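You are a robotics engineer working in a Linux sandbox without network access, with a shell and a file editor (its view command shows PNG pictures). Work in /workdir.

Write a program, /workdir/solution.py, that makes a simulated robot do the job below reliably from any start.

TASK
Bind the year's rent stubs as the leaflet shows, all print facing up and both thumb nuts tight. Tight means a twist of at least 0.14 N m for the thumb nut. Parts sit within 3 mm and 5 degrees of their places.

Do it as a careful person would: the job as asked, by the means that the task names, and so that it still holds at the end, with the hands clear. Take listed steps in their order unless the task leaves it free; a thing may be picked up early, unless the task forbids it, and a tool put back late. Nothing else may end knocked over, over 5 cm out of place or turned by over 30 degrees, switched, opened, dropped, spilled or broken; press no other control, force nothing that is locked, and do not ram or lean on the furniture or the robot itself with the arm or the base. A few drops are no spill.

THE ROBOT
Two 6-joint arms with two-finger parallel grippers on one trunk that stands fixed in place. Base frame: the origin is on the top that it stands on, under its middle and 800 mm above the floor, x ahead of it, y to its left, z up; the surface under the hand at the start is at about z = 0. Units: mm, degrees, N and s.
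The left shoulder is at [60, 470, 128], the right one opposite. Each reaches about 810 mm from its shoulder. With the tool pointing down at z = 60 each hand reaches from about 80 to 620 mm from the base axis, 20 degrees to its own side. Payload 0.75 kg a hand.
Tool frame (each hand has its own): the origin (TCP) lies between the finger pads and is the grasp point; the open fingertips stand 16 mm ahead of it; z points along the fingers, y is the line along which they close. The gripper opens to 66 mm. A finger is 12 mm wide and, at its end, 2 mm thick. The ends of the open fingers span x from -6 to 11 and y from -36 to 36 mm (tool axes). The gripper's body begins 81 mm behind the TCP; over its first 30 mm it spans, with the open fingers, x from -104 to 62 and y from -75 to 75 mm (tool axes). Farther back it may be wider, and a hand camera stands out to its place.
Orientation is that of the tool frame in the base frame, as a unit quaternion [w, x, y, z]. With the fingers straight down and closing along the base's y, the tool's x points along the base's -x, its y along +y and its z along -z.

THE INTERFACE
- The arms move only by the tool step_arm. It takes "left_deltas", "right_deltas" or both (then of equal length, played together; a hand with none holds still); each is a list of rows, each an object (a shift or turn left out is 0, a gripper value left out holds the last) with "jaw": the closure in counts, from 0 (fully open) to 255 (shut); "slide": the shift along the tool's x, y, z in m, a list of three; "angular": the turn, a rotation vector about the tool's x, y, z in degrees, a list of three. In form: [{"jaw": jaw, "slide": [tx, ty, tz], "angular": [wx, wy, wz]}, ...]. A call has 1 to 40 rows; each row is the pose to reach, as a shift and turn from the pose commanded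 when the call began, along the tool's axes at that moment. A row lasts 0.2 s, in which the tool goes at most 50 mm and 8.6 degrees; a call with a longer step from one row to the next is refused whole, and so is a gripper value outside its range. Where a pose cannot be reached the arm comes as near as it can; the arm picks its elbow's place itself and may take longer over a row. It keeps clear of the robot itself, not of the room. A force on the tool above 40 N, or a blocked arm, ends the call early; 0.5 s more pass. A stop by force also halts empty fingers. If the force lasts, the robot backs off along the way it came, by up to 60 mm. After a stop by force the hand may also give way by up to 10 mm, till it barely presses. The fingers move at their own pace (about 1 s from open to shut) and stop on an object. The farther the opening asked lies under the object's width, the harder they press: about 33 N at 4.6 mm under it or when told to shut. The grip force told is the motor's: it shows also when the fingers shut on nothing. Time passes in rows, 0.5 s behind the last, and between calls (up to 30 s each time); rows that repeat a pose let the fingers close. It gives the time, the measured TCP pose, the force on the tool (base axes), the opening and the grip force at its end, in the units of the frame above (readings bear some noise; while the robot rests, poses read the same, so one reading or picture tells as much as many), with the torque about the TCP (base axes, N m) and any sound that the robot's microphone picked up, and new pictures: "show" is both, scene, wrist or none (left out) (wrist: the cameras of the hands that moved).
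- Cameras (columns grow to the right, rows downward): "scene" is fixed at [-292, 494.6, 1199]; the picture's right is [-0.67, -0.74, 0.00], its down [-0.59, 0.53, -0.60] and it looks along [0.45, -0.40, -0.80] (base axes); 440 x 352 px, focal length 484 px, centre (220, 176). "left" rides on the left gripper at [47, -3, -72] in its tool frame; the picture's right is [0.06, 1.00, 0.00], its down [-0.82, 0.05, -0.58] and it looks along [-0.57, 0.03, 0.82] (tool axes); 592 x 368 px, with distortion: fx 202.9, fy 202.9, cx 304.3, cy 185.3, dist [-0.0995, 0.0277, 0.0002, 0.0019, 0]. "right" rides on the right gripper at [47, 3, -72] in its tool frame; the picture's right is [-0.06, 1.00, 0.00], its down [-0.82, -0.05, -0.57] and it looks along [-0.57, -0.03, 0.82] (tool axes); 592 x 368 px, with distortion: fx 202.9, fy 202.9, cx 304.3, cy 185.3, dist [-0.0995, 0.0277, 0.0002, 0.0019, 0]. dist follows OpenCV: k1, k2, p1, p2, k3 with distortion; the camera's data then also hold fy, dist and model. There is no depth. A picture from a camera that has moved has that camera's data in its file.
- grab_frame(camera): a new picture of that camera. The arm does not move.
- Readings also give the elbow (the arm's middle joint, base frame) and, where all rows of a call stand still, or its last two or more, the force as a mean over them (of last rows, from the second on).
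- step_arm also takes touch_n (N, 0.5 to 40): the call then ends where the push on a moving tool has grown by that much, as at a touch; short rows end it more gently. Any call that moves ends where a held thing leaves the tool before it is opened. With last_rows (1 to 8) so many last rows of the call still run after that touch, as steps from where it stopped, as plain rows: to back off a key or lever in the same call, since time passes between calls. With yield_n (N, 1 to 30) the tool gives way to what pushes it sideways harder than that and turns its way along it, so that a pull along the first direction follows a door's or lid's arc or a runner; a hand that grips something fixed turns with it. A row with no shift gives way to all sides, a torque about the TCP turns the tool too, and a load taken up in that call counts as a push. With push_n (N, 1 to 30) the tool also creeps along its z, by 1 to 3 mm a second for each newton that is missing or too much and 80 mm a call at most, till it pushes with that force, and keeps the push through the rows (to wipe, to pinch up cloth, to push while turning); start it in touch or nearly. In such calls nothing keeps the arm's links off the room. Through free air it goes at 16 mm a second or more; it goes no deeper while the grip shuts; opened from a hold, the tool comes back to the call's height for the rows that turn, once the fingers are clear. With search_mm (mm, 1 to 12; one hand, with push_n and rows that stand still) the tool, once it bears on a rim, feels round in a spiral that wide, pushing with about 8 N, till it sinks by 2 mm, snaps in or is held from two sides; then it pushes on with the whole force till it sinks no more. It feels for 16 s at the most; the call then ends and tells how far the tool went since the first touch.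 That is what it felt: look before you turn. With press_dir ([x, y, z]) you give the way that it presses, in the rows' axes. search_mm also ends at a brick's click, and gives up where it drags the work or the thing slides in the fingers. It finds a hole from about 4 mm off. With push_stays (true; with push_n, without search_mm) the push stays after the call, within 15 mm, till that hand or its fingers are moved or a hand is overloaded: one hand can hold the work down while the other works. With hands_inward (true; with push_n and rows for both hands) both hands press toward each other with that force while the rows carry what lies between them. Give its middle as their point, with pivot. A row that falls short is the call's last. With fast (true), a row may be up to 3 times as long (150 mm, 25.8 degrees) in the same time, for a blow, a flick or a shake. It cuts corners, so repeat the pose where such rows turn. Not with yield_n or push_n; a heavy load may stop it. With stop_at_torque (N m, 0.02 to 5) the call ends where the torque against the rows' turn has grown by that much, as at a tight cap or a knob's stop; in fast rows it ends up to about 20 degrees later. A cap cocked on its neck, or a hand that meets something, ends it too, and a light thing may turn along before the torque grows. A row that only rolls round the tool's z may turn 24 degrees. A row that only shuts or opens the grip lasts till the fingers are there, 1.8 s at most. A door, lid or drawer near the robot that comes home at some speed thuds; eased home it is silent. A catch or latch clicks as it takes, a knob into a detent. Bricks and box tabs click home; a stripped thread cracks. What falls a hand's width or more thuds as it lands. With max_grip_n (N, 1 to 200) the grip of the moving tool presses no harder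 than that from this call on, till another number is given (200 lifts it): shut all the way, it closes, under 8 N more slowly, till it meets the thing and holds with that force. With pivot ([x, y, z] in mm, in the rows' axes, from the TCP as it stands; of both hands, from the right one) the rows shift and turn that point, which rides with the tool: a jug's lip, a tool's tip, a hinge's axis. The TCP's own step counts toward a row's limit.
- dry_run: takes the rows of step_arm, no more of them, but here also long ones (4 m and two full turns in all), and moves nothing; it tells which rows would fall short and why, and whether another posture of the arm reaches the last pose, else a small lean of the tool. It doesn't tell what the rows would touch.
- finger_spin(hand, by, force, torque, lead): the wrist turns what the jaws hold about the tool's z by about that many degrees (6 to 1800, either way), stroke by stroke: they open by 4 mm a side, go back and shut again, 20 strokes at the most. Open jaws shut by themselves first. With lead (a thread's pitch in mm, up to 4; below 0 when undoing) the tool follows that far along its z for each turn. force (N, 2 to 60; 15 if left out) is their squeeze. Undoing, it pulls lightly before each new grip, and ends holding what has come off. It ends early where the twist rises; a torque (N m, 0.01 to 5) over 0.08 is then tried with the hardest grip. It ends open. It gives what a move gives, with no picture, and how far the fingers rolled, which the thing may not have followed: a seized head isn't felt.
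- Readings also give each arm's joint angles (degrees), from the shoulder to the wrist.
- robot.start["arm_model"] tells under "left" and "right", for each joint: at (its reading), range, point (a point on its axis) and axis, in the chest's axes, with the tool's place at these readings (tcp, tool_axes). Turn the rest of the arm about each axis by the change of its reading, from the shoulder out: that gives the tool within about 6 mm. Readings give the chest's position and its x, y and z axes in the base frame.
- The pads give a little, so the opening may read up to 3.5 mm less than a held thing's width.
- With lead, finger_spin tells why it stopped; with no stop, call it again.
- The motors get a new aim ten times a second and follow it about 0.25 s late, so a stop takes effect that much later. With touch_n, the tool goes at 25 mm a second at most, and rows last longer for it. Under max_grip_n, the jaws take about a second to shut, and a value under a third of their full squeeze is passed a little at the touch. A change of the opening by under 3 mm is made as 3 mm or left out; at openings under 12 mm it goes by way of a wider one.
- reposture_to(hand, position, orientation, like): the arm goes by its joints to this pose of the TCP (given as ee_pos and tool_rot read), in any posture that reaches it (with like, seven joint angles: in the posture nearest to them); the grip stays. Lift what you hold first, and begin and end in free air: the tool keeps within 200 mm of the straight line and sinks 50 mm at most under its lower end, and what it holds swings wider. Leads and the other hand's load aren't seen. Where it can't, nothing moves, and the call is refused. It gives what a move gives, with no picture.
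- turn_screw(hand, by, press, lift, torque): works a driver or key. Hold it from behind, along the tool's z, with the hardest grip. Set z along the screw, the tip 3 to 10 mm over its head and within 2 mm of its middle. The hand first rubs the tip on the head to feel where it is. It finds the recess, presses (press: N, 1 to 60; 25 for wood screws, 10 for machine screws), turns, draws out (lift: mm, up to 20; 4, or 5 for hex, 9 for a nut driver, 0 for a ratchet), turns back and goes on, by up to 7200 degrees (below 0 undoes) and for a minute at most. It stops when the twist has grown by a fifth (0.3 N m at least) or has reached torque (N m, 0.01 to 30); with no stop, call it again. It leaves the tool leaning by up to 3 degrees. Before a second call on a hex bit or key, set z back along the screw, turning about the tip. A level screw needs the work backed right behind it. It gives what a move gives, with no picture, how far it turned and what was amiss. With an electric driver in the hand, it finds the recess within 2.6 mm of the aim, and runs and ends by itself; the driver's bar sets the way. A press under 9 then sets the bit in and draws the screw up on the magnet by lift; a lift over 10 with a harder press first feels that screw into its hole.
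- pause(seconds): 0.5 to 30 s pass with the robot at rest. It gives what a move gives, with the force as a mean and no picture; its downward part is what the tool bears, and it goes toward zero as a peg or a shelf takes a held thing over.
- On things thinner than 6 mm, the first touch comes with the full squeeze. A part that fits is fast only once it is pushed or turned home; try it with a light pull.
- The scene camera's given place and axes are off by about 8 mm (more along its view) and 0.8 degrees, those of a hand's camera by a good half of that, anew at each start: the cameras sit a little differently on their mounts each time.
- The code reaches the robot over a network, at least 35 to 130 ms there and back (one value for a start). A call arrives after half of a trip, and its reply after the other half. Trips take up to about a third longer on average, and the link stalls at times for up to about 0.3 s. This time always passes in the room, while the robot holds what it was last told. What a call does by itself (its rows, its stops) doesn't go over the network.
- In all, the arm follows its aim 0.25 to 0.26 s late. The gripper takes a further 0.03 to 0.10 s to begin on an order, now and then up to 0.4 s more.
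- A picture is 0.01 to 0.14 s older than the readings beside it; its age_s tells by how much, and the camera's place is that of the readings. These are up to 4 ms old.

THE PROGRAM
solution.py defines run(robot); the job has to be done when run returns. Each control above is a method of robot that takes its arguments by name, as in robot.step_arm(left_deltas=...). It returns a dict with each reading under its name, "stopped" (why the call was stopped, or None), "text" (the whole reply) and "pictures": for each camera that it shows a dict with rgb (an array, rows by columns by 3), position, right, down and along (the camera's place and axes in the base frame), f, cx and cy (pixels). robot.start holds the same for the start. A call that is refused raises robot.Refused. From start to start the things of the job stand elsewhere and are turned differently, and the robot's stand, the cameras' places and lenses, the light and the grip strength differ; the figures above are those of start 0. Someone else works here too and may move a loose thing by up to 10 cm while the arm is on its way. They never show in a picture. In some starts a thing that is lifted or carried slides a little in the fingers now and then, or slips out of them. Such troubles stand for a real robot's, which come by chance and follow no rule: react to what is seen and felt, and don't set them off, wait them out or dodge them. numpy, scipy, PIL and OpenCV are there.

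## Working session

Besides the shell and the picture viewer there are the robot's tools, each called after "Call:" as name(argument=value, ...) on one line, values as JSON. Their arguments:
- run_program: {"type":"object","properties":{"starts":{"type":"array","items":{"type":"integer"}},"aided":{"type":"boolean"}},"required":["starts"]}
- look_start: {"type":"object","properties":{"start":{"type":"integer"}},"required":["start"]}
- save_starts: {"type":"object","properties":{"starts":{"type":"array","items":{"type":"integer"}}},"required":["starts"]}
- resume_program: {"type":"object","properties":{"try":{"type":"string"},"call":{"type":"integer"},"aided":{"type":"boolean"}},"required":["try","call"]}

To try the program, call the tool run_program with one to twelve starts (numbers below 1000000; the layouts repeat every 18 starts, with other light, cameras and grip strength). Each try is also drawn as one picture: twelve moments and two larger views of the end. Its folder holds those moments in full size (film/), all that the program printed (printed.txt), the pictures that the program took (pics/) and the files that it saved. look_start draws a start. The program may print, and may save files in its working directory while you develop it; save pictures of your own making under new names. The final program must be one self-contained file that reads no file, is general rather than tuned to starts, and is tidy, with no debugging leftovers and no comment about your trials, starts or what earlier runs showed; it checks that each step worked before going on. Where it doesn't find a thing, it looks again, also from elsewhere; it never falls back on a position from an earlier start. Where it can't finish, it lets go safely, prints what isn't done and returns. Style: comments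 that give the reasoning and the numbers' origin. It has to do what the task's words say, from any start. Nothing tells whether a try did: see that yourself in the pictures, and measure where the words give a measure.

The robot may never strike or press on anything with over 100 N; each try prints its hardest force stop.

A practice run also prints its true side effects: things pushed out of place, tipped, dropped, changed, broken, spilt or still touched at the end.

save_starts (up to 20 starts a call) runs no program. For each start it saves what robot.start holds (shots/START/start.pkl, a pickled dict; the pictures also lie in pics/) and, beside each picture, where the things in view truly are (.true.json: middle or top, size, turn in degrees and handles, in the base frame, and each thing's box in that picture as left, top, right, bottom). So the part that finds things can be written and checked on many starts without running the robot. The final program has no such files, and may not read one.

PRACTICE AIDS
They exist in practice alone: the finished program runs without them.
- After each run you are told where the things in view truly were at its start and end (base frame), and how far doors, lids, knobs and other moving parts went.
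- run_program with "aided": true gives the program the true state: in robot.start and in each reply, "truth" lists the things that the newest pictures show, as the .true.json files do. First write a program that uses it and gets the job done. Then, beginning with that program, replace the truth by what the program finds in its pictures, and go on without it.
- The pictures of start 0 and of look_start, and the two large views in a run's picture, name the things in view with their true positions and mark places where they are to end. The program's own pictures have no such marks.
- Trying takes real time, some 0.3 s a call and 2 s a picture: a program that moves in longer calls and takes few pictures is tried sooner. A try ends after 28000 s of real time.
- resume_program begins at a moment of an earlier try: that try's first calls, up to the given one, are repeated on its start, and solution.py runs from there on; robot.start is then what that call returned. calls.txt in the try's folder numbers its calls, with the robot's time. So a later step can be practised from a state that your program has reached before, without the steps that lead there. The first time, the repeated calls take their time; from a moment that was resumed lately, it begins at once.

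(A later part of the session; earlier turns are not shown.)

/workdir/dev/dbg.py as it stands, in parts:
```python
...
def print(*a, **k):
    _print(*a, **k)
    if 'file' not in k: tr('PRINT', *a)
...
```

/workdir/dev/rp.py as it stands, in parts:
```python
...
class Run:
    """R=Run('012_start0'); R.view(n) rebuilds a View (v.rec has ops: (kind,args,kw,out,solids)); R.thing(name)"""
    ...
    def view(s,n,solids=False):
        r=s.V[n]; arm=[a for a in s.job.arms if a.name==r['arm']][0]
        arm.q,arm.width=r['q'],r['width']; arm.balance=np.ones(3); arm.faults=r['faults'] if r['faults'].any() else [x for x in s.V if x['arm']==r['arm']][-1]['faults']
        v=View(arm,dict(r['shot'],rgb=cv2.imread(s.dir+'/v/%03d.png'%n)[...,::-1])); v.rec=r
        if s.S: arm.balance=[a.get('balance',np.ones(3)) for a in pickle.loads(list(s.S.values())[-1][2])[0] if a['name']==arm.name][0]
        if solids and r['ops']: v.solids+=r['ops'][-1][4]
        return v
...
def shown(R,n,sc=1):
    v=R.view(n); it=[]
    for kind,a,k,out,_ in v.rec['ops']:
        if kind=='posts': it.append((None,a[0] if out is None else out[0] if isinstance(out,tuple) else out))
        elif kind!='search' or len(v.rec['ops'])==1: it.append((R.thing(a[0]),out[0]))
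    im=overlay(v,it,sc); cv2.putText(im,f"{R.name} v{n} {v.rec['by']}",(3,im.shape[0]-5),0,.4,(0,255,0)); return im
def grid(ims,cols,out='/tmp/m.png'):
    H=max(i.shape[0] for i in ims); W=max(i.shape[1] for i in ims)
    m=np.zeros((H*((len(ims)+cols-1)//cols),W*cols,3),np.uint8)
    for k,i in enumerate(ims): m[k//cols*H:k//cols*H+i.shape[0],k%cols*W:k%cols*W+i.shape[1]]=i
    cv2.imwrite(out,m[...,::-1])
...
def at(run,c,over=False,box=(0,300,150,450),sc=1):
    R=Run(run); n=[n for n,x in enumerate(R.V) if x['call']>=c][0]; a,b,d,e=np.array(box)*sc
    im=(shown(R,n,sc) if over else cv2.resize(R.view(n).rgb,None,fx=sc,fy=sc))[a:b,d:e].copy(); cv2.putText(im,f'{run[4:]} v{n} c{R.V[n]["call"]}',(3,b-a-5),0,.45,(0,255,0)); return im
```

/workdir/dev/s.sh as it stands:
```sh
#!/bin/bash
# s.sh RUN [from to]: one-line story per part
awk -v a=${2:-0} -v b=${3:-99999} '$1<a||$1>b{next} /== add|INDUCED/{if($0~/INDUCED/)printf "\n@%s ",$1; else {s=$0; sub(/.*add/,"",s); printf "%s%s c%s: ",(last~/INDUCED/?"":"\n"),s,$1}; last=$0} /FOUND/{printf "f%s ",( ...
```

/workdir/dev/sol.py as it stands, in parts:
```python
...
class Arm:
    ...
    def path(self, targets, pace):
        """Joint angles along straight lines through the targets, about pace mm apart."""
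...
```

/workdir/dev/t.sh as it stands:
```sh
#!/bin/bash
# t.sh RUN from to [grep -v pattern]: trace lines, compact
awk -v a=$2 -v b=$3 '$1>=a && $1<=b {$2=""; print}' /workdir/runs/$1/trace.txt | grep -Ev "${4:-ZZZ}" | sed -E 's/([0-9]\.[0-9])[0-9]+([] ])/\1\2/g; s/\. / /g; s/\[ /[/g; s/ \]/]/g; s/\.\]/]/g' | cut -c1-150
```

Call:
run_program(starts=[61,62,68,69])

```text
start 61: the program ran to its end; ended at 878 s after 590 calls; force stops 0; side effects: none; picture: runs/051_start61/film.png
truly, at the start (base frame, mm): binder back middle [273.0, -45.0, 37.0], turned 150.0 degrees; stub block middle [388.0, 295.0, 14.0], turned -90.0 degrees; divider middle [367.0, -361.0, 16.0], turned -90.0 degrees; stub block middle [305.0, 159.0, 14.0], turned -90.0 degrees; divider middle [284.0, -225.0, 16.0], turned -90.0 degrees; stub block middle [388.0, 159.0, 14.0], turned -90.0 degrees; divider middle [367.0, -225.0, 16.0], turned -90.0 degrees; stub block middle [305.0, 295.0, 14.0], turned -90.0 degrees; divider middle [284.0, -361.0, 16.0], turned -90.0 degrees; binder cover middle [201.0, -220.0, 17.0], turned -90.0 degrees; clamp bar middle [222.0, 295.0, 17.0], turned -90.0 degrees; thumb nut middle [222.0, 195.0, 15.0], turned -90.0 degrees; thumb nut middle [222.0, 140.0, 15.0], turned -90.0 degrees; stub board middle [305.0, 225.0, 8.0], turned -90.0 degrees; divider board middle [284.0, -290.0, 8.0], turned -90.0 degrees; binder leaflet middle [625.0, -16.0, 268.0], turned -93.0 degrees
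truly, at the end (base frame, mm): binder back middle [203.0, -31.0, 37.0], turned -89.0 degrees; stub block middle [203.0, -31.0, 12.0], turned -89.0 degrees; divider middle [203.0, -35.0, 18.0], turned -89.0 degrees; stub block middle [202.0, -30.0, 24.0], turned -89.0 degrees; divider middle [203.0, -35.0, 30.0], turned -89.0 degrees; stub block middle [202.0, -31.0, 37.0], turned -89.0 degrees; divider middle [203.0, -35.0, 43.0], turned -89.0 degrees; stub block middle [202.0, -31.0, 49.0], turned -89.0 degrees; divider middle [202.0, -36.0, 56.0], turned -89.0 degrees; binder cover middle [202.0, -30.0, 58.0], turned -89.0 degrees; clamp bar middle [222.0, 295.0, 17.0], turned -90.0 degrees; thumb nut middle [222.0, 195.0, 15.0], turned -90.0 degrees; thumb nut middle [222.0, 140.0, 15.0], turned -90.0 degrees; divider board middle [284.0, -290.0, 8.0], turned -90.0 degrees; stub board middle [305.0, 225.0, 8.0], turned -90.0 degrees; receipt pad middle [254.0, -588.0, 3.0], turned -87.0 degrees
truly, parts that move: postage label printer print button slides from 0 (shut) to 2 (open) mm: -0 at the start, -0 to -0 on the way, -0 at the end; punch waste drawer slides from 0 (shut) to 120 (open) mm: 0 at the start, 0 to 0 on the way, 0 at the end
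The stubs are bound and both thumb nuts are tight.
cpu 41

start 62: the program ran to its end; ended at 745 s after 452 calls; force stops 0; side effects: none; picture: runs/051_start62/film.png
truly, at the start (base frame, mm): binder back middle [232.0, -30.0, 37.0], turned -159.0 degrees; stub block middle [273.0, 318.0, 14.0], turned -76.0 degrees; divider middle [426.0, -304.0, 16.0], turned -68.0 degrees; stub block middle [227.0, 166.0, 14.0], turned -76.0 degrees; divider middle [299.0, -208.0, 16.0], turned -68.0 degrees; stub block middle [307.0, 187.0, 14.0], turned -76.0 degrees; divider middle [376.0, -177.0, 16.0], turned -68.0 degrees; stub block middle [193.0, 298.0, 14.0], turned -76.0 degrees; divider middle [349.0, -335.0, 16.0], turned -68.0 degrees; binder cover middle [220.0, -235.0, 17.0], turned -68.0 degrees; clamp bar middle [112.0, 277.0, 17.0], turned -76.0 degrees; thumb nut middle [137.0, 180.0, 15.0], turned -76.0 degrees; thumb nut middle [151.0, 127.0, 15.0], turned -76.0 degrees; binder leaflet middle [547.0, 85.0, 268.0], turned -74.0 degrees; leaflet riser middle [529.0, 80.0, 68.0], turned -74.0 degrees; divider board middle [323.0, -269.0, 8.0], turned -68.0 degrees
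truly, at the end (base frame, mm): binder back middle [200.0, -41.0, 37.0], turned -73.0 degrees; stub block middle [200.0, -42.0, 12.0], turned -72.0 degrees; divider middle [202.0, -46.0, 18.0], turned -72.0 degrees; stub block middle [200.0, -41.0, 24.0], turned -73.0 degrees; divider middle [202.0, -46.0, 30.0], turned -72.0 degrees; stub block middle [200.0, -41.0, 37.0], turned -73.0 degrees; divider middle [201.0, -46.0, 43.0], turned -73.0 degrees; stub block middle [200.0, -42.0, 49.0], turned -73.0 degrees; divider middle [201.0, -46.0, 56.0], turned -73.0 degrees; binder cover middle [201.0, -42.0, 58.0], turned -72.0 degrees; clamp bar middle [113.0, 277.0, 17.0], turned -76.0 degrees; thumb nut middle [137.0, 180.0, 15.0], turned -76.0 degrees; thumb nut middle [151.0, 127.0, 15.0], turned -76.0 degrees; stub board middle [210.0, 230.0, 8.0], turned -76.0 degrees; divider board middle [320.0, -271.0, 8.0], turned -69.0 degrees; punch waste drawer middle [384.0, 503.0, 12.0], slid to 0.0 (shut 0.0, open 120.0)
truly, parts that move: punch waste drawer slides from 0 (shut) to 120 (open) mm: 0 at the start, 0 to 0 on the way, 0 at the end; postage label printer print button slides from 0 (shut) to 2 (open) mm: -0 at the start, -0 to -0 on the way, -0 at the end
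The stubs are bound and both thumb nuts are tight.
cpu 32

start 68: the program ran to its end; ended at 1075 s after 697 calls; force stops 1, the hardest at 41 N; side effects: none; picture: runs/051_start68/film.png
truly, at the start (base frame, mm): binder back middle [334.0, 11.0, 37.0], turned 49.0 degrees; stub block middle [351.0, 329.0, 14.0], turned -81.0 degrees; divider middle [454.0, -307.0, 16.0], turned -80.0 degrees; stub block middle [290.0, 182.0, 14.0], turned -81.0 degrees; divider middle [349.0, -187.0, 16.0], turned -80.0 degrees; stub block middle [372.0, 195.0, 14.0], turned -81.0 degrees; divider middle [431.0, -173.0, 16.0], turned -80.0 degrees; stub block middle [269.0, 316.0, 14.0], turned -81.0 degrees; divider middle [372.0, -321.0, 16.0], turned -80.0 degrees; binder cover middle [266.0, -196.0, 17.0], turned -80.0 degrees; clamp bar middle [187.0, 303.0, 17.0], turned -81.0 degrees; thumb nut middle [203.0, 204.0, 15.0], turned -81.0 degrees; thumb nut middle [216.0, 166.0, 15.0], turned -1.0 degrees; stub board middle [280.0, 247.0, 8.0], turned -81.0 degrees; binder leaflet middle [580.0, 46.0, 268.0], turned -80.0 degrees; divider board middle [360.0, -251.0, 8.0], turned -80.0 degrees
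truly, at the end (base frame, mm): binder back middle [213.0, 7.0, 37.0], turned -81.0 degrees; stub block middle [213.0, 8.0, 12.0], turned -81.0 degrees; divider middle [213.0, 2.0, 18.0], turned -80.0 degrees; stub block middle [212.0, 6.0, 24.0], turned -81.0 degrees; divider middle [173.0, 83.0, 30.0], turned -76.0 degrees; stub block middle [213.0, 7.0, 36.0], turned -81.0 degrees; divider middle [441.0, -108.0, 9.0], turned -5.0 degrees; stub block middle [212.0, 8.0, 47.0], turned -81.0 degrees; divider middle [213.0, 2.0, 53.0], turned -81.0 degrees; binder cover middle [213.0, 8.0, 56.0], turned -81.0 degrees; clamp bar middle [187.0, 306.0, 17.0], turned -81.0 degrees; thumb nut middle [202.0, 207.0, 15.0], turned -81.0 degrees; thumb nut middle [216.0, 169.0, 15.0], turned -2.0 degrees; stub board middle [280.0, 250.0, 8.0], turned -81.0 degrees; divider board middle [384.0, -253.0, 8.0], turned -86.0 degrees; receipt pad middle [357.0, -564.0, 3.0], turned -78.0 degrees
truly, parts that move: punch waste drawer slides from 0 (shut) to 120 (open) mm: 0 at the start, 0 to 0 on the way, 0 at the end; postage label printer print button slides from 0 (shut) to 2 (open) mm: -0 at the start, -0 to -0 on the way, -0 at the end
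FAILED the yellow divider is out of reach
FAILED the green divider couldn't be picked up
The stubs are bound and both thumb nuts are tight.
cpu 39

start 69: the program ran to its end; ended at 862 s after 496 calls; force stops 0; side effects: none; picture: runs/051_start69/film.png
truly, at the start (base frame, mm): binder back middle [263.0, -6.0, 37.0], turned -79.0 degrees; stub block middle [316.0, 325.0, 14.0], turned -80.0 degrees; divider middle [404.0, -312.0, 16.0], turned -84.0 degrees; stub block middle [257.0, 177.0, 14.0], turned -80.0 degrees; divider middle [308.0, -185.0, 16.0], turned -84.0 degrees; stub block middle [339.0, 191.0, 14.0], turned -80.0 degrees; divider middle [391.0, -177.0, 16.0], turned -84.0 degrees; stub block middle [234.0, 311.0, 14.0], turned -80.0 degrees; divider middle [322.0, -321.0, 16.0], turned -84.0 degrees; binder cover middle [225.0, -189.0, 17.0], turned -84.0 degrees; clamp bar middle [152.0, 297.0, 17.0], turned -80.0 degrees; thumb nut middle [169.0, 198.0, 15.0], turned -80.0 degrees; thumb nut middle [178.0, 144.0, 15.0], turned -80.0 degrees; divider board middle [315.0, -251.0, 8.0], turned -84.0 degrees; binder leaflet middle [581.0, 52.0, 268.0], turned -85.0 degrees; leaflet riser middle [562.0, 50.0, 68.0], turned -85.0 degrees
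truly, at the end (base frame, mm): binder back middle [202.0, -14.0, 37.0], turned -83.0 degrees; stub block middle [201.0, -14.0, 12.0], turned -83.0 degrees; divider middle [202.0, -18.0, 18.0], turned -83.0 degrees; stub block middle [201.0, -14.0, 24.0], turned -83.0 degrees; divider middle [202.0, -18.0, 30.0], turned -83.0 degrees; stub block middle [201.0, -13.0, 37.0], turned -83.0 degrees; divider middle [202.0, -18.0, 43.0], turned -83.0 degrees; stub block middle [202.0, -14.0, 49.0], turned -83.0 degrees; divider middle [203.0, -18.0, 56.0], turned -84.0 degrees; binder cover middle [201.0, -14.0, 58.0], turned -83.0 degrees; clamp bar middle [153.0, 297.0, 17.0], turned -80.0 degrees; thumb nut middle [169.0, 198.0, 15.0], turned -80.0 degrees; thumb nut middle [178.0, 144.0, 15.0], turned -80.0 degrees; stub board middle [246.0, 242.0, 8.0], turned -80.0 degrees; divider board middle [315.0, -251.0, 8.0], turned -84.0 degrees; receipt pad middle [331.0, -568.0, 3.0], turned -77.0 degrees
truly, parts that move: punch waste drawer slides from 0 (shut) to 120 (open) mm: 0 at the start, 0 to 0 on the way, 0 at the end; postage label printer print button slides from 0 (shut) to 2 (open) mm: -0 at the start, -0 to -0 on the way, -0 at the end
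The stubs are bound and both thumb nuts are tight.
cpu 36
```

```bash
cd /workdir; for s in 61 62 68 69; do dev/s.sh 051_start$s | grep "^@" | cut -c1-250; echo; done; dev/t.sh 051_start68 0 9999 | grep -n "SPOT\|CHOICE\|FOUND\|FAILED\|INDUCED\|limit\|shut\|push" | awk '/INDUCED.*yellow/{p=1} p{print} /FAILED the green/{exit}' | cut -d: -f2- | cut -c1-150 | head -90
```

```text
@114 IN0 f c c c c c push c c si c c c c push c c c thr241 IN1  ['yellow stub block'] c262: c thr272 IN1 
@301 IN0 f c thr330 DROP IN0 f c sh c thr367 IN1  ['green stub block'] c389: c thr399 IN1 
@426 IN0 f c DROP f c thr464 IN1  ['blue stub block'] c480: c thr490 IN1 
@515 IN0 f c thr534 IN1  ['cover'] c548: c 
@557 IN0 f c thr576 IN1 

@123 IN0 f c thr144 IN1  ['yellow stub block'] c161: c thr169 IN1 
@195 IN0 f c thr215 m IN1  ['green stub block'] c236: draw sh c thr260 IN1 
@286 p0 IN0 f c0 push c thr326 p0 f IN1  ['blue stub block'] c345: c thr353 IN1 
@377 IN0 f c thr396 IN1  ['cover'] c408: c 
@417 IN0 f c thr438 IN1 

@117 IN0 f c sh c sh c sh c sh c thr174 IN1  ['yellow stub block'] c191: c thr199 IN1 
@224 p0 IN0 f c sh draw FAILED256  ['green stub block'] c260: draw sh c thr283 IN1 
@579 IN0 f c thr599 IN1  ['cover'] c613: c 
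@624 IN0 f c sh c thr656 p0 f m m m IN1 

@109 p0 IN0 f c thr130 IN1  ['yellow stub block'] c145: c thr153 DROP f c thr167 IN1 
@196 p0 rub IN0 f c thr237 IN1  ['green stub block'] c255: c thr263 IN1 
@301 p0 IN0 f c thr321 IN1  ['blue stub block'] c339: c thr347 IN1 
@369 IN0 f c thr389 DROP f c sh c c si c thr439 IN1  ['cover'] c452: c 
@461 IN0 f c thr483 IN1 

224  INDUCED left the tool yellow divider
242  FOUND yellow divider [179.4 1.1 -78] up
244  SPOT v63 yellow divider True [181.4 0.3 31.2] yaw -74 tilt [-1 -0] share 0.81
244  CHOICE (array([-50 , 0 , 10.9, 0 , -0 , 180]), array([-13.92, 48.02, 0]))
252  shut 51.7 10.3
256  SPOT v64 yellow divider True [166.5 55.1 23.1] yaw -76 tilt [20 0] share 0.95
256  PRINT FAILED the yellow divider is out of reach
267  SPOT v65 green stub block True [376.1 197.5 18.4] yaw -81 tilt [-0 -0] share 1.00
271  shut 51.3 19.3
276  SPOT v66 green stub block True [292.6 183.4 18.8] yaw -81 tilt [0 -0] share 0.97
276  CHOICE (array([-0 , 0 , 8.5, 0 , -0 , -0]), array([0., 0., 0]))
281  shut 51.3 17.5
306  SPOT v72 green divider False [433.8 -169.6 16.6] yaw -80 tilt [0 0] share 0.00
309  FOUND green divider [430 -108 -6] up
312  TEXT step_arm stopped in row 1 (right hand): the force on the tool passed its limit at 41 N (the readings are from after the stop); the commanded
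314  SPOT v74 green divider True [438.9 -104.9 10.7] yaw -7 tilt [0 0] share 1.00
326  SPOT v75 green divider True [438.9 -104.9 10.7] yaw -7 tilt [0 0] share 1.00
336  SPOT v76 green divider True [464.5 -109.2 10.7] yaw -5 tilt [0 -0] share 1.00
346  shut 51.3 9.6
355  SPOT v77 green divider True [463.1 -110.6 10.8] yaw -6 tilt [0 0] share 1.00
365  shut 51.5 9.8
372  SPOT v78 green divider True [449.8 -110.7 11.0] yaw -5 tilt [0 -0] share 1.00
381  shut 51.5 9.7
388  SPOT v79 green divider True [439.3 -109.1 10.9] yaw -5 tilt [2 -12] share 1.00
396  SPOT v80 green divider True [439.2 -109.0 10.8] yaw -5 tilt [2 -12] share 1.00
404  SPOT v81 green divider True [439.2 -109.1 10.7] yaw -5 tilt [2 -12] share 0.99
413  SPOT v82 green divider True [439.2 -108.9 10.5] yaw -5 tilt [2 -12] share 1.00
421  SPOT v83 green divider True [439.1 -109.0 10.8] yaw -5 tilt [2 -12] share 1.00
430  SPOT v84 green divider True [439.1 -108.8 10.6] yaw -5 tilt [2 -12] share 1.00
438  SPOT v85 green divider True [439.2 -108.9 10.8] yaw -5 tilt [2 -12] share 1.00
446  SPOT v86 green divider True [439.3 -108.9 10.6] yaw -5 tilt [2 -12] share 1.00
454  SPOT v87 green divider True [439.2 -109.1 10.7] yaw -5 tilt [2 -12] share 1.00
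463  SPOT v88 green divider True [439.2 -108.8 10.6] yaw -5 tilt [2 -12] share 0.99
475  SPOT v89 green divider True [439.2 -108.8 10.6] yaw -5 tilt [2 -12] share 0.99
483  SPOT v90 green divider True [439.2 -109.0 10.6] yaw -5 tilt [2 -12] share 1.00
491  SPOT v91 green divider True [439.2 -108.7 10.9] yaw -5 tilt [2 -12] share 0.99
501  SPOT v92 green divider True [439.1 -109.2 10.7] yaw -5 tilt [2 -12] share 1.00
507  PRINT FAILED the green divider couldn't be picked up
```

```bash
cd /workdir && python -c "
import sys; sys.path.insert(0,'dev')
from rp import *
grid([at('051_start68',c,box=(0,300,100,500)) for c in (256,306,308,314,336,388)],3)
"; dev/t.sh 051_start68 304 396 | grep -v "search" | cut -c1-130
```

```text
304  move r [352 -158 34] err [0.5 0.2 -1.2 0.1 0.1 -0.0] F [2.2, 1.1, 2.9] w 65.8
305  move r [432 -158 34] err [-1 1.5 0.2 0.6 0.2 0.1] F [-9.1, -11.2, 1.8] w 65.8
306  SPOT v72 green divider False [433.8 -169.6 16.6] yaw -80 tilt [0 0] share 0.00
307  move r [352 -158 34] err [-0.7 -0.5 -4.8 -0.1 0.6 -0.1] F [6.4, 9.7, -3.0] w 65.8
307  == find ['right', 'green divider']
308  move r [210 -200 220] err [-1.2 -0.2 0.9 -0.0 -0.2 0.3] F [3.5, 5.1, 2.5] w 65.8
309  FOUND green divider [430 -108 -6] up
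309  == draw_out ['right', 'green divider']
310  move r [338 -107 46] err [-0.5 2.7 13.1 0.6 -0.5 0.2] F [-2.1, -5.0, 20.2] w 65.8
311  move r [338 -107 34] err [0.7 6.6 25.0 1.8 -0.8 0.9] F [-5.2, -12.6, 35.4] w 65.8
312  TEXT step_arm stopped in row 1 (right hand): the force on the tool passed its limit at 41 N (the readings are from after the 
312  move r [338 -107 34] err [0.9 6.4 25.7 2.1 -0.8 0.6] F [-0.5, -3.2, 3.6] w 65.8 STOPPED
313  move r [418 -107 34] err [-16.7 28.2 25.6 3.2 -1.2 3.3] F [-15.0, -9.7, 27.7] w 65.8
314  SPOT v74 green divider True [438.9 -104.9 10.7] yaw -7 tilt [0 0] share 1.00
314  == shift ['right', 'green divider']
316  move r [427 -103 28] err [2.9 4.9 24.4 1.4 -1.0 0.8] F [-7.9, -12.6, 31.4] w 61.6
317  move r [338 -107 34] err [0.9 -1.3 -1.7 -0.1 -0.1 0.0] F [3.8, 7.1, -3.0] w 61.6
317  == draw_out ['right', 'green divider']
318  move r [339 -108 120] err [-0.1 0.2 -2.3 -0.5 0.1 0.3] F [0.8, -1.0, -4.8] w 61.6
320  move r [347 -103 40] err [1.0 -1.6 -4.6 -0.3 0.3 -0.5] F [-1.0, 0.1, 7.0] w 65.8
321  move r [347 -103 28] err [1.7 0.5 6.7 0.3 0.0 0.0] F [-2.5, -6.1, 21.2] w 65.8
322  move r [347 -103 28] err [1.8 1.0 6.9 0.3 -0.0 0.1] F [-1.6, -6.6, 23.1] w 65.8
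323  move r [347 -103 28] err [1.8 1.4 6.9 0.4 -0.1 0.2] F [-0.5, -3.9, 20.9] w 65.8
324  move r [347 -103 28] err [1.8 1.4 7.8 0.4 -0.3 0.1] F [0.2, -5.3, 23.1] w 65.8
325  move r [427 -103 28] err [-12.8 17.3 7.0 1.6 -0.3 1.8] F [-8.7, -5.4, 16.2] w 65.8
326  SPOT v75 green divider True [438.9 -104.9 10.7] yaw -7 tilt [0 0] share 1.00
326  == shift ['right', 'green divider']
328  move r [427 -103 28] err [0.1 -1.5 -0.0 -0.4 -0.2 0.1] F [-0.9, -0.8, 11.0] w 61.6
329  move r [347 -103 28] err [0.8 -4.3 -7.4 -0.4 0.2 -0.6] F [5.0, 7.0, -2.6] w 61.6
329  == draw_out ['right', 'green divider']
330  move r [347 -103 40] err [-3.2 -1.3 -7.9 -0.6 0.4 -0.2] F [0.9, 1.0, 3.6] w 65.8
331  move r [347 -103 28] err [-1.6 1.6 2.9 0.8 -0.3 -0.2] F [-3.4, -4.6, 13.4] w 65.8
332  move r [347 -103 28] err [-0.4 2.5 2.8 1.0 -0.4 -0.2] F [-5.9, -11.6, 12.8] w 65.8
333  move r [347 -103 28] err [0 3.1 2.4 1.1 -0.2 0.1] F [-2.0, 0.4, 13.9] w 65.8
334  move r [347 -103 28] err [-0.1 3.0 2.2 1.2 -0.2 -0.0] F [-1.5, 0.3, 13.6] w 65.8
335  move r [427 -103 28] err [-2.4 -2.8 -6.3 -0.8 0.3 0.0] F [-5.9, -5.9, 4.3] w 65.8
336  SPOT v76 green divider True [464.5 -109.2 10.7] yaw -5 tilt [0 -0] share 1.00
336  == shift ['right', 'green divider']
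338  move r [452 -108 28] err [-2.2 0.3 -6.8 -0.5 0.4 0.3] F [-5.2, -2.0, 3.3] w 61.8
339  move r [452 -108 28] err [-0.7 -0.7 -6.3 -0.3 0.4 0] F [1.2, 3.6, -3.7] w 61.6
340  move r [452 -108 28] err [-1.0 -0.8 -5.2 -0.6 0.6 0.1] F [-0.5, 1.1, -5.3] w 61.8
341  move r [452 -108 24] err [-1.0 -1.2 -0.8 -0.0 0.0 -0.0] F [3.4, 5.2, 1.7] w 61.8
342  move r [452 -108 22] err [-0.7 0.3 -0.4 0.0 0.0 0.2] F [-4.8, -5.4, 5.3] w 61.8
343  move r [452 -108 20] err [0.9 0.5 1.4 -0.1 -0.4 0.1] F [-4.5, -4.9, 6.3] w 61.8
344  move r [452 -108 18] err [1.3 0.2 3.4 0.0 -0.5 -0.0] F [1.0, 6.6, 9.8] w 61.8
345  move r [452 -108 20] err [1.3 0.6 2.0 0.0 -0.6 0.1] F [2.1, 6.5, 7.8] w 61.8
346  shut 51.3 9.6
347  move r [440 -108 18] err [-1.1 -0.6 3.0 -0.5 -0.4 0.5] F [-2.1, -2.7, 11.5] w 51.3
349  move r [347 -103 28] err [-1.3 -3.5 -3.5 -0.4 0.4 0.1] F [2.7, 7.5, -3.6] w 66.0
349  == draw_out ['right', 'green divider']
350  move r [360 -108 40] err [1.9 -6.6 -6.6 -0.7 0.5 -0.8] F [0.9, 1.4, 3.4] w 66.0
351  move r [360 -108 28] err [-1.5 0.3 -3.4 0.0 0.3 0.1] F [-0.9, -3.8, 3.2] w 66.0
352  move r [360 -108 28] err [1.0 -1.5 -1.8 -0.3 0.0 -0.0] F [-0.5, -0.9, -4.3] w 66.0
353  move r [360 -108 28] err [0.0 1.1 0.4 0.1 0.1 -0.2] F [0.5, -1.7, -4.1] w 66.0
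354  move r [440 -108 28] err [-0.8 -2.1 -3.4 -0.4 0.5 0.0] F [-3.8, -6.2, 1.5] w 66.0
355  SPOT v77 green divider True [463.1 -110.6 10.8] yaw -6 tilt [0 0] share 1.00
355  == shift ['right', 'green divider']
357  move r [451 -109 28] err [-0.0 -3.1 -2.3 -0.1 0.2 -0.0] F [-3.8, -6.8, 0.9] w 62.0
358  move r [451 -109 28] err [-0.5 -1.8 -2.6 -0.3 0.3 0] F [-2.9, -6.4, 1.6] w 62.0
359  move r [451 -109 28] err [-0.0 -0.4 0.4 0.1 -0.0 -0.1] F [0.7, -1.2, -4.3] w 62.0
360  move r [451 -109 24] err [0.7 0.4 0.5 0.2 -0.2 -0.1] F [0.0, -0.1, 2.5] w 62.0
361  move r [451 -109 22] err [-0.4 -0.6 -0.6 -0.1 0 0.2] F [0.6, 2.2, 3.1] w 62.0
362  move r [451 -109 20] err [0.1 0.0 1.4 -0.1 -0.1 0.2] F [-3.7, -5.8, 3.6] w 62.0
363  move r [451 -109 18] err [1.1 0.8 3.2 -0.1 -0.4 0.2] F [-3.3, -6.0, 5.4] w 62.0
364  move r [451 -109 20] err [1.1 0.5 2 -0.0 -0.4 0.1] F [1.5, 3.1, 4.6] w 62.0
365  shut 51.5 9.8
366  move r [439 -109 18] err [-0.0 -0.8 2.9 -0.4 -0.5 0.4] F [-1.2, -3.3, 8.1] w 51.5
368  move r [360 -108 28] err [-1.3 -2.2 -1.8 -0.2 0.2 0.0] F [4.3, 7.6, -3.6] w 66.0
368  == draw_out ['right', 'green divider']
369  move r [359 -109 40] err [-0.8 -1.9 -2.3 -0.3 0.1 0.0] F [1.3, 2.1, 2.0] w 66.0
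370  move r [359 -109 28] err [-0.0 -0.3 -0.8 -0.2 0.0 -0.0] F [-0.7, -7.5, 1.9] w 66.0
371  move r [439 -109 28] err [-0.6 -0.9 -0.0 0.0 0.2 0.0] F [-4.5, -6.2, 0.8] w 66.0
372  SPOT v78 green divider True [449.8 -110.7 11.0] yaw -5 tilt [0 -0] share 1.00
372  == shift ['right', 'green divider']
374  move r [438 -110 29] err [-1.4 -1.3 -0.5 -0.0 0.0 0.0] F [4.7, 6.5, -2.2] w 62.0
375  move r [438 -110 29] err [-0.8 -0.5 0.3 -0.2 0.1 -0.0] F [-4.7, -5.8, 1.7] w 62.0
376  move r [438 -110 25] err [-0.3 -0.9 -2.1 0.1 -0.1 -0.1] F [0.3, 2.0, 2.7] w 62.0
377  move r [438 -110 23] err [0.1 -0.1 -1.2 -0.2 -0.0 -0.1] F [-2.4, -7.9, 3.1] w 62.0
378  move r [438 -110 21] err [0.6 -0.1 0.7 -0.3 -0.4 0.3] F [3.1, 6.3, 2.4] w 62.0
379  move r [438 -110 19] err [2.0 1.0 3.0 0.0 -0.4 0.1] F [-3.6, -5.2, 5.9] w 62.0
380  move r [438 -110 20] err [-0.1 0.6 2 0.0 -0.2 0.2] F [4.7, 5.8, -1.1] w 62.0
381  shut 51.5 9.7
382  move r [426 -110 19] err [0.0 1.1 2.7 -0.3 -0.6 0.7] F [0.8, 0.7, 6.6] w 51.5
384  move r [359 -109 28] err [-1.6 -1.2 -1.3 -0.3 0.0 0.2] F [3.7, 6.7, -4.5] w 66.0
384  == draw_out ['right', 'green divider']
385  move r [346 -110 41] err [-1.5 -0.6 -3.2 -0.2 0.0 0.1] F [1.2, 0.4, 3.0] w 66.0
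386  move r [346 -110 29] err [0.8 -0.4 -0.1 0.2 0.1 -0.1] F [-3.1, -5.1, 3.6] w 66.0
387  move r [426 -110 29] err [-0.1 -0.4 0.2 -0.1 -0.0 0.1] F [-3.8, -6.9, 0.9] w 66.0
388  SPOT v79 green divider True [439.3 -109.1 10.9] yaw -5 tilt [2 -12] share 1.00
388  == shift ['right', 'green divider']
390  move r [427 -104 28] err [-0.7 -0.7 -0.9 -0.1 0.1 0.2] F [-3.8, -8.4, 1.2] w 62.0
391  move r [427 -105 24] err [-0.5 0.9 1.7 -0.1 0.0 0.3] F [-6.4, -6.7, 9.5] w 62.0
392  move r [346 -110 29] err [-0.4 -0.6 -1.5 -0.4 0.0 0.1] F [1.9, 7.6, -3.4] w 62.0
392  == draw_out ['right', 'green divider']
393  move r [347 -106 40] err [-1.3 -1.7 -2.2 -0.0 0 -0.2] F [-1.0, -1.5, 6.2] w 66.0
394  move r [347 -106 28] err [1.3 -2.2 -0.6 -0.1 -0.0 -0.4] F [-2.1, -9.2, 3.3] w 66.0
395  move r [427 -106 28] err [-0.7 0.6 -0.2 0.1 0.0 -0] F [-3.6, -6.1, 2.6] w 66.0
396  SPOT v80 green divider True [439.2 -109.0 10.8] yaw -5 tilt [2 -12] share 1.00
396  == shift ['right', 'green divider']
```

View /tmp/m.png

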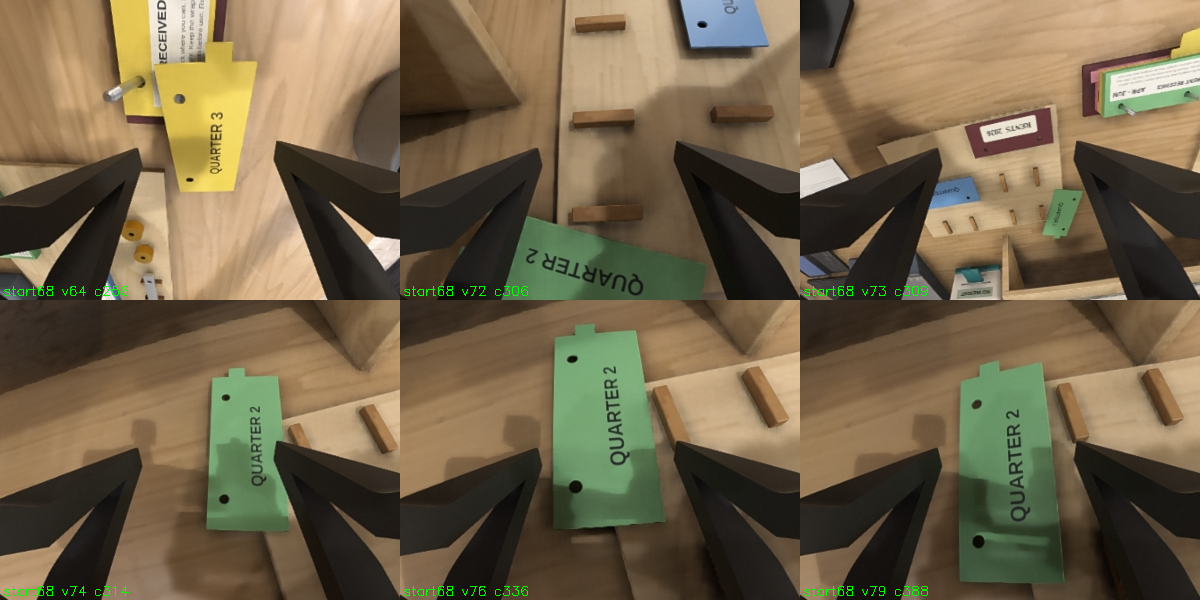

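```bash
cd /workdir && python -c "
import sys; sys.path.insert(0,'dev')
from rp import *
R=Run('051_start68')
print([(n,r['call'],r['by']) for n,r in enumerate(R.V) if r['arm']=='right' and 19<n<74])
ns=[n for n,r in enumerate(R.V) if r['arm']=='right' and n<73 and ('find' in r['by'] or 'draw' in r['by'])]
print(ns)
grid([at('051_start68',R.V[n]['call'],box=(0,300,100,500)) for n in [11]+ns][:9],3)
"; dev/s.sh 046_start68 | cut -c1-150; grep -h "heard" runs/051_start68/trace.txt | head
```

```text
[(24, 64, 'look<sight_in'), (25, 66, 'look<sight_in'), (33, 109, 'take<new'), (34, 116, 'regard<lift'), (35, 121, 'confirm<new'), (36, 123, 'confirm<new'), (37, 125, 'look<find'), (38, 127, 'take<new'), (39, 138, 'take<new'), (40, 140, 'take<new'), (41, 146, 'take<new'), (42, 153, 'take<new'), (43, 165, 'take<new'), (44, 174, 'regard<lift'), (45, 176, 'regard<thread'), (46, 181, 'regard<sunk'), (47, 190, 'confirm<new'), (53, 217, 'take<new'), (54, 223, 'regard<lift'), (55, 228, 'confirm<new'), (56, 230, 'confirm<new'), (57, 232, 'look<find'), (58, 234, 'look<find'), (59, 236, 'look<find'), (60, 238, 'look<find'), (61, 240, 'look<find'), (62, 242, 'look<find'), (63, 244, 'take<new'), (64, 256, 'take<new'), (72, 306, 'look<draw_out'), (73, 309, 'look<find')]
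[37, 57, 58, 59, 60, 61, 62, 72]
fetch si si 
 ['pink stub block'] c67: c sh c thr85 IN1 
 ['pink divider'] c103: c thr112 IN1 
 ['yellow stub block'] c128: c thr137 IN1 
 ['yellow divider'] c154: c thr162 IN1 
 ['green stub block'] c177: draw sh c thr198 IN1 
 ['green divider'] c213: draw sh c thr235 IN1 
 ['blue stub block'] c251: c thr259 IN1 
 ['blue divider'] c274: c thr283 IN1 
 ['cover'] c297: c thr305 IN1 
 ['clamp bar'] c316: c thr326 IN1 
 ['right thumb nut'] c342: c thr354 IN1 
 ['left thumb nut'] c366: c thr376 IN1 
```

View /tmp/m.png

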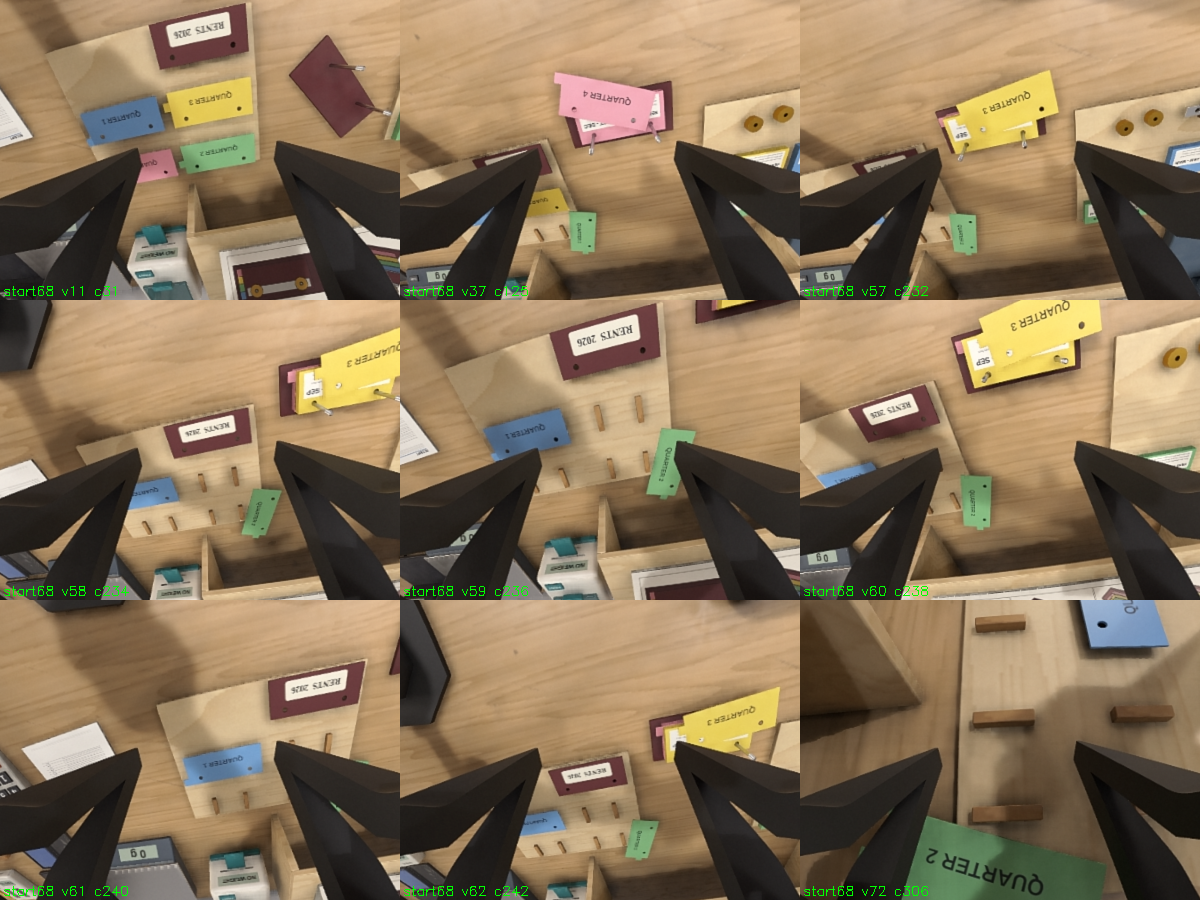

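```bash
cd /workdir && python -c "
import sys; sys.path.insert(0,'dev')
from rp import *
R=Run('051_start68')
ims=[]
for n in (16,17,18,19,20,21,22,24,27,28,33,34):
    im=cv2.resize(R.view(n).rgb,None,fx=.68,fy=.68,interpolation=cv2.INTER_AREA); cv2.putText(im,'v%d c%d %s'%(n,R.V[n]['call'],R.V[n]['arm']),(3,240),0,.5,(0,255,0)); ims.append(im)
grid(ims,3)
"; dev/t.sh 051_start68 106 118 | cut -c1-140
```

```text
106  v32 fit pink stub block z 16.7 d [0.1 -0.7 -0.2 0.0 -1.0 0.1] share 0.96
106  INPLACE pink stub block 1
107  move l [220 300 180] err [0.2 -0.7 2.6 -0.3 -0.1 0.1] F [2.3, -4.1, 2.1] w 66.0
107  == add ['pink divider']
107  == take ['right', 'pink divider']
108  move r [456 -296 72] err [0.5 -0.5 -0.2 0 -0.0 -0.1] F [1.1, 0.9, 3.0] w 66.0
109  SPOT v33 pink divider True [456.2 -304.5 17] yaw -80 tilt [0 0] share 1.00
109  CHOICE (array([-0 , -0 , 10.9, 0 , 0 , 180]), array([-0., 0., 0]))
112  move r [456 -304 38] err [0.3 0.3 -1.0 0.0 -0.1 0.1] F [1.8, 1.7, 2.6] w 62.0
113  move r [456 -304 28] err [1.3 0.3 -1.3 0.0 -0.1 0.0] F [1.4, 0.0, 2.9] w 62.0
114  shut 53.7 13.3
115  move r [456 -304 58] err [-0.6 0.1 -1.0 -0.1 0.3 0.3] F [0.3, -0.2, -4.4] w 53.7
116  v34 fit pink divider z 46.0 d [0.3 -0.3 -1.4 -0.8 2.8 -0.5] share 0.06
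116  v34 fit pink divider z 53.2 d [-3.7 1.1 5.7 -4.9 -5.8 -14.0] share 0.83
117  move r [189 -48 86] err [-1.2 0.8 -0.9 0.1 -0.2 -0.0] F [0.5, 1.2, 3.3] w 53.5
117  INDUCED left the tool pink divider
```

View /tmp/m.png

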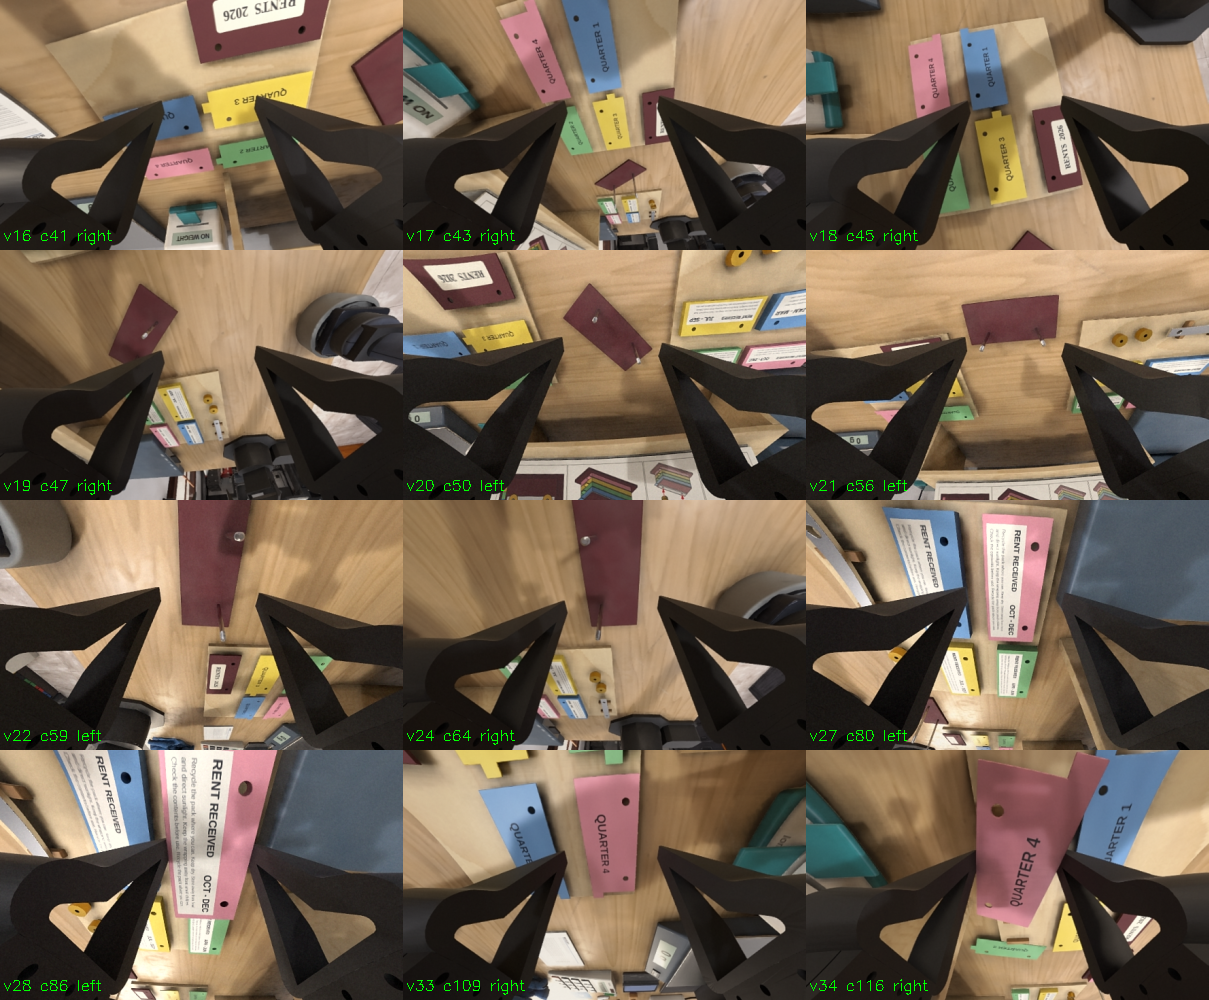

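```bash
cd /workdir && python -c "
import sys; sys.path.insert(0,'dev')
from rp import *
R=Run('051_start68')
for i in range(108,118):
    n,kw,rep=R.L[i]
    rows=kw.get('right_deltas',[])
    print(i,n,len(rows),rep.get('time_s'),rep.get('right_ee_pos'),rep.get('right_joint angles'),rep.get('right_force'),rep.get('right_width'),rep.get('right_finger_force'))
grid([shown(R,33,1),shown(R,34,1),shown(Run('046_start68'),32,1),shown(Run('046_start68'),33,1)],2)
"; dev/t.sh 046_start68 103 112 | cut -c1-140; ls runs/051_start68/film
```

```text
108 step_arm 31 204.6 [454.0, -295.2, 71.2] [25.1, 19.7, 0.0, 93.7, -2.7, 67.0, 107.9] [1.1, 0.9, 3.0] 66.0 0.0
109 grab_frame 0 None None None None None None
110 step_arm 1 205.5 [453.9, -295.4, 70.2] [25.1, 19.9, 0.0, 93.7, -2.7, 67.0, 107.9] [-1.1, 0.7, 2.1] 62.0 0.1
111 step_arm 40 214.1 [453.8, -301.9, 68.9] [24.4, 19.6, 0.0, 94.4, -3.1, 66.8, -23.6] [3.5, 2.6, -2.0] 62.0 0.1
112 step_arm 20 218.7 [454.1, -302.0, 36.0] [24.2, 22.2, 0.0, 97.3, -2.9, 60.9, -73.0] [1.8, 1.7, 2.6] 62.0 0.0
113 step_arm 4 220.0 [455.1, -301.9, 25.6] [24.2, 23.3, 0.0, 97.7, -2.9, 59.4, -73.0] [1.4, 0.0, 2.9] 62.0 0.1
114 step_arm 2 222.3 [456.8, -304.7, 25.4] [23.8, 23.4, 0.0, 97.7, -3.0, 59.2, -72.8] [2.9, 0.1, 2.7] 53.7 13.3
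115 step_arm 6 224.1 [453.3, -302.5, 55.9] [24.3, 20.6, 0.0, 95.6, -2.9, 64.7, -73.3] [0.3, -0.2, -4.4] 53.7 12.9
116 grab_frame 0 None None None None None None
117 step_arm 20 228.7 [187.4, -45.2, 84.1] [75.8, 16.6, 0.0, 96.3, -6.4, 60.3, -21.0] [0.5, 1.2, 3.3] 53.5 13.3
103  move l [220 300 180] err [-0.3 -2.1 0.8 -0.2 -0.4 0.0] F [2.6, -4.8, 1.9] w 66.0
103  == add ['pink divider']
103  == take ['right', 'pink divider']
104  move r [456 -297 72] err [1.1 -0.3 -0.1 0.0 0.0 -0.3] F [0.8, 0.9, 2.6] w 66.0
105  SPOT v32 pink divider True [456.2 -304.7 17.2] yaw -80 tilt [0 0] share 1.00
105  CHOICE (array([0 , 0 , 10.9, 0 , -0 , 180]), array([-0., 0., 0]))
108  move r [456 -305 38] err [1.1 -1.4 -0.5 -0.0 -0.1 0.0] F [1.1, 0.7, 2.9] w 62.0
109  move r [456 -305 28] err [0.4 -1.2 -0.9 -0.0 -0.1 -0.1] F [1.4, -1.3, 3.0] w 62.0
110  shut 51.5 9.6
111  move r [456 -305 58] err [-0.5 -0.3 -1.7 0.0 0.2 0.2] F [-1.2, 0.4, -3.8] w 51.5
112  v33 fit pink divider z 48.0 d [0.2 0.0 0.3 -0.0 0.1 -0.1] share 1.00
112  == thread ['right', 'pink divider', <itertools.cycle object at 0x7fc991294400>]
00_0s.png
01_37s.png
02_88s.png
03_130s.png
04_191s.png
05_270s.png
06_373s.png
07_514s.png
08_705s.png
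09_824s.png
10_967s.png
11_1075s.png
```

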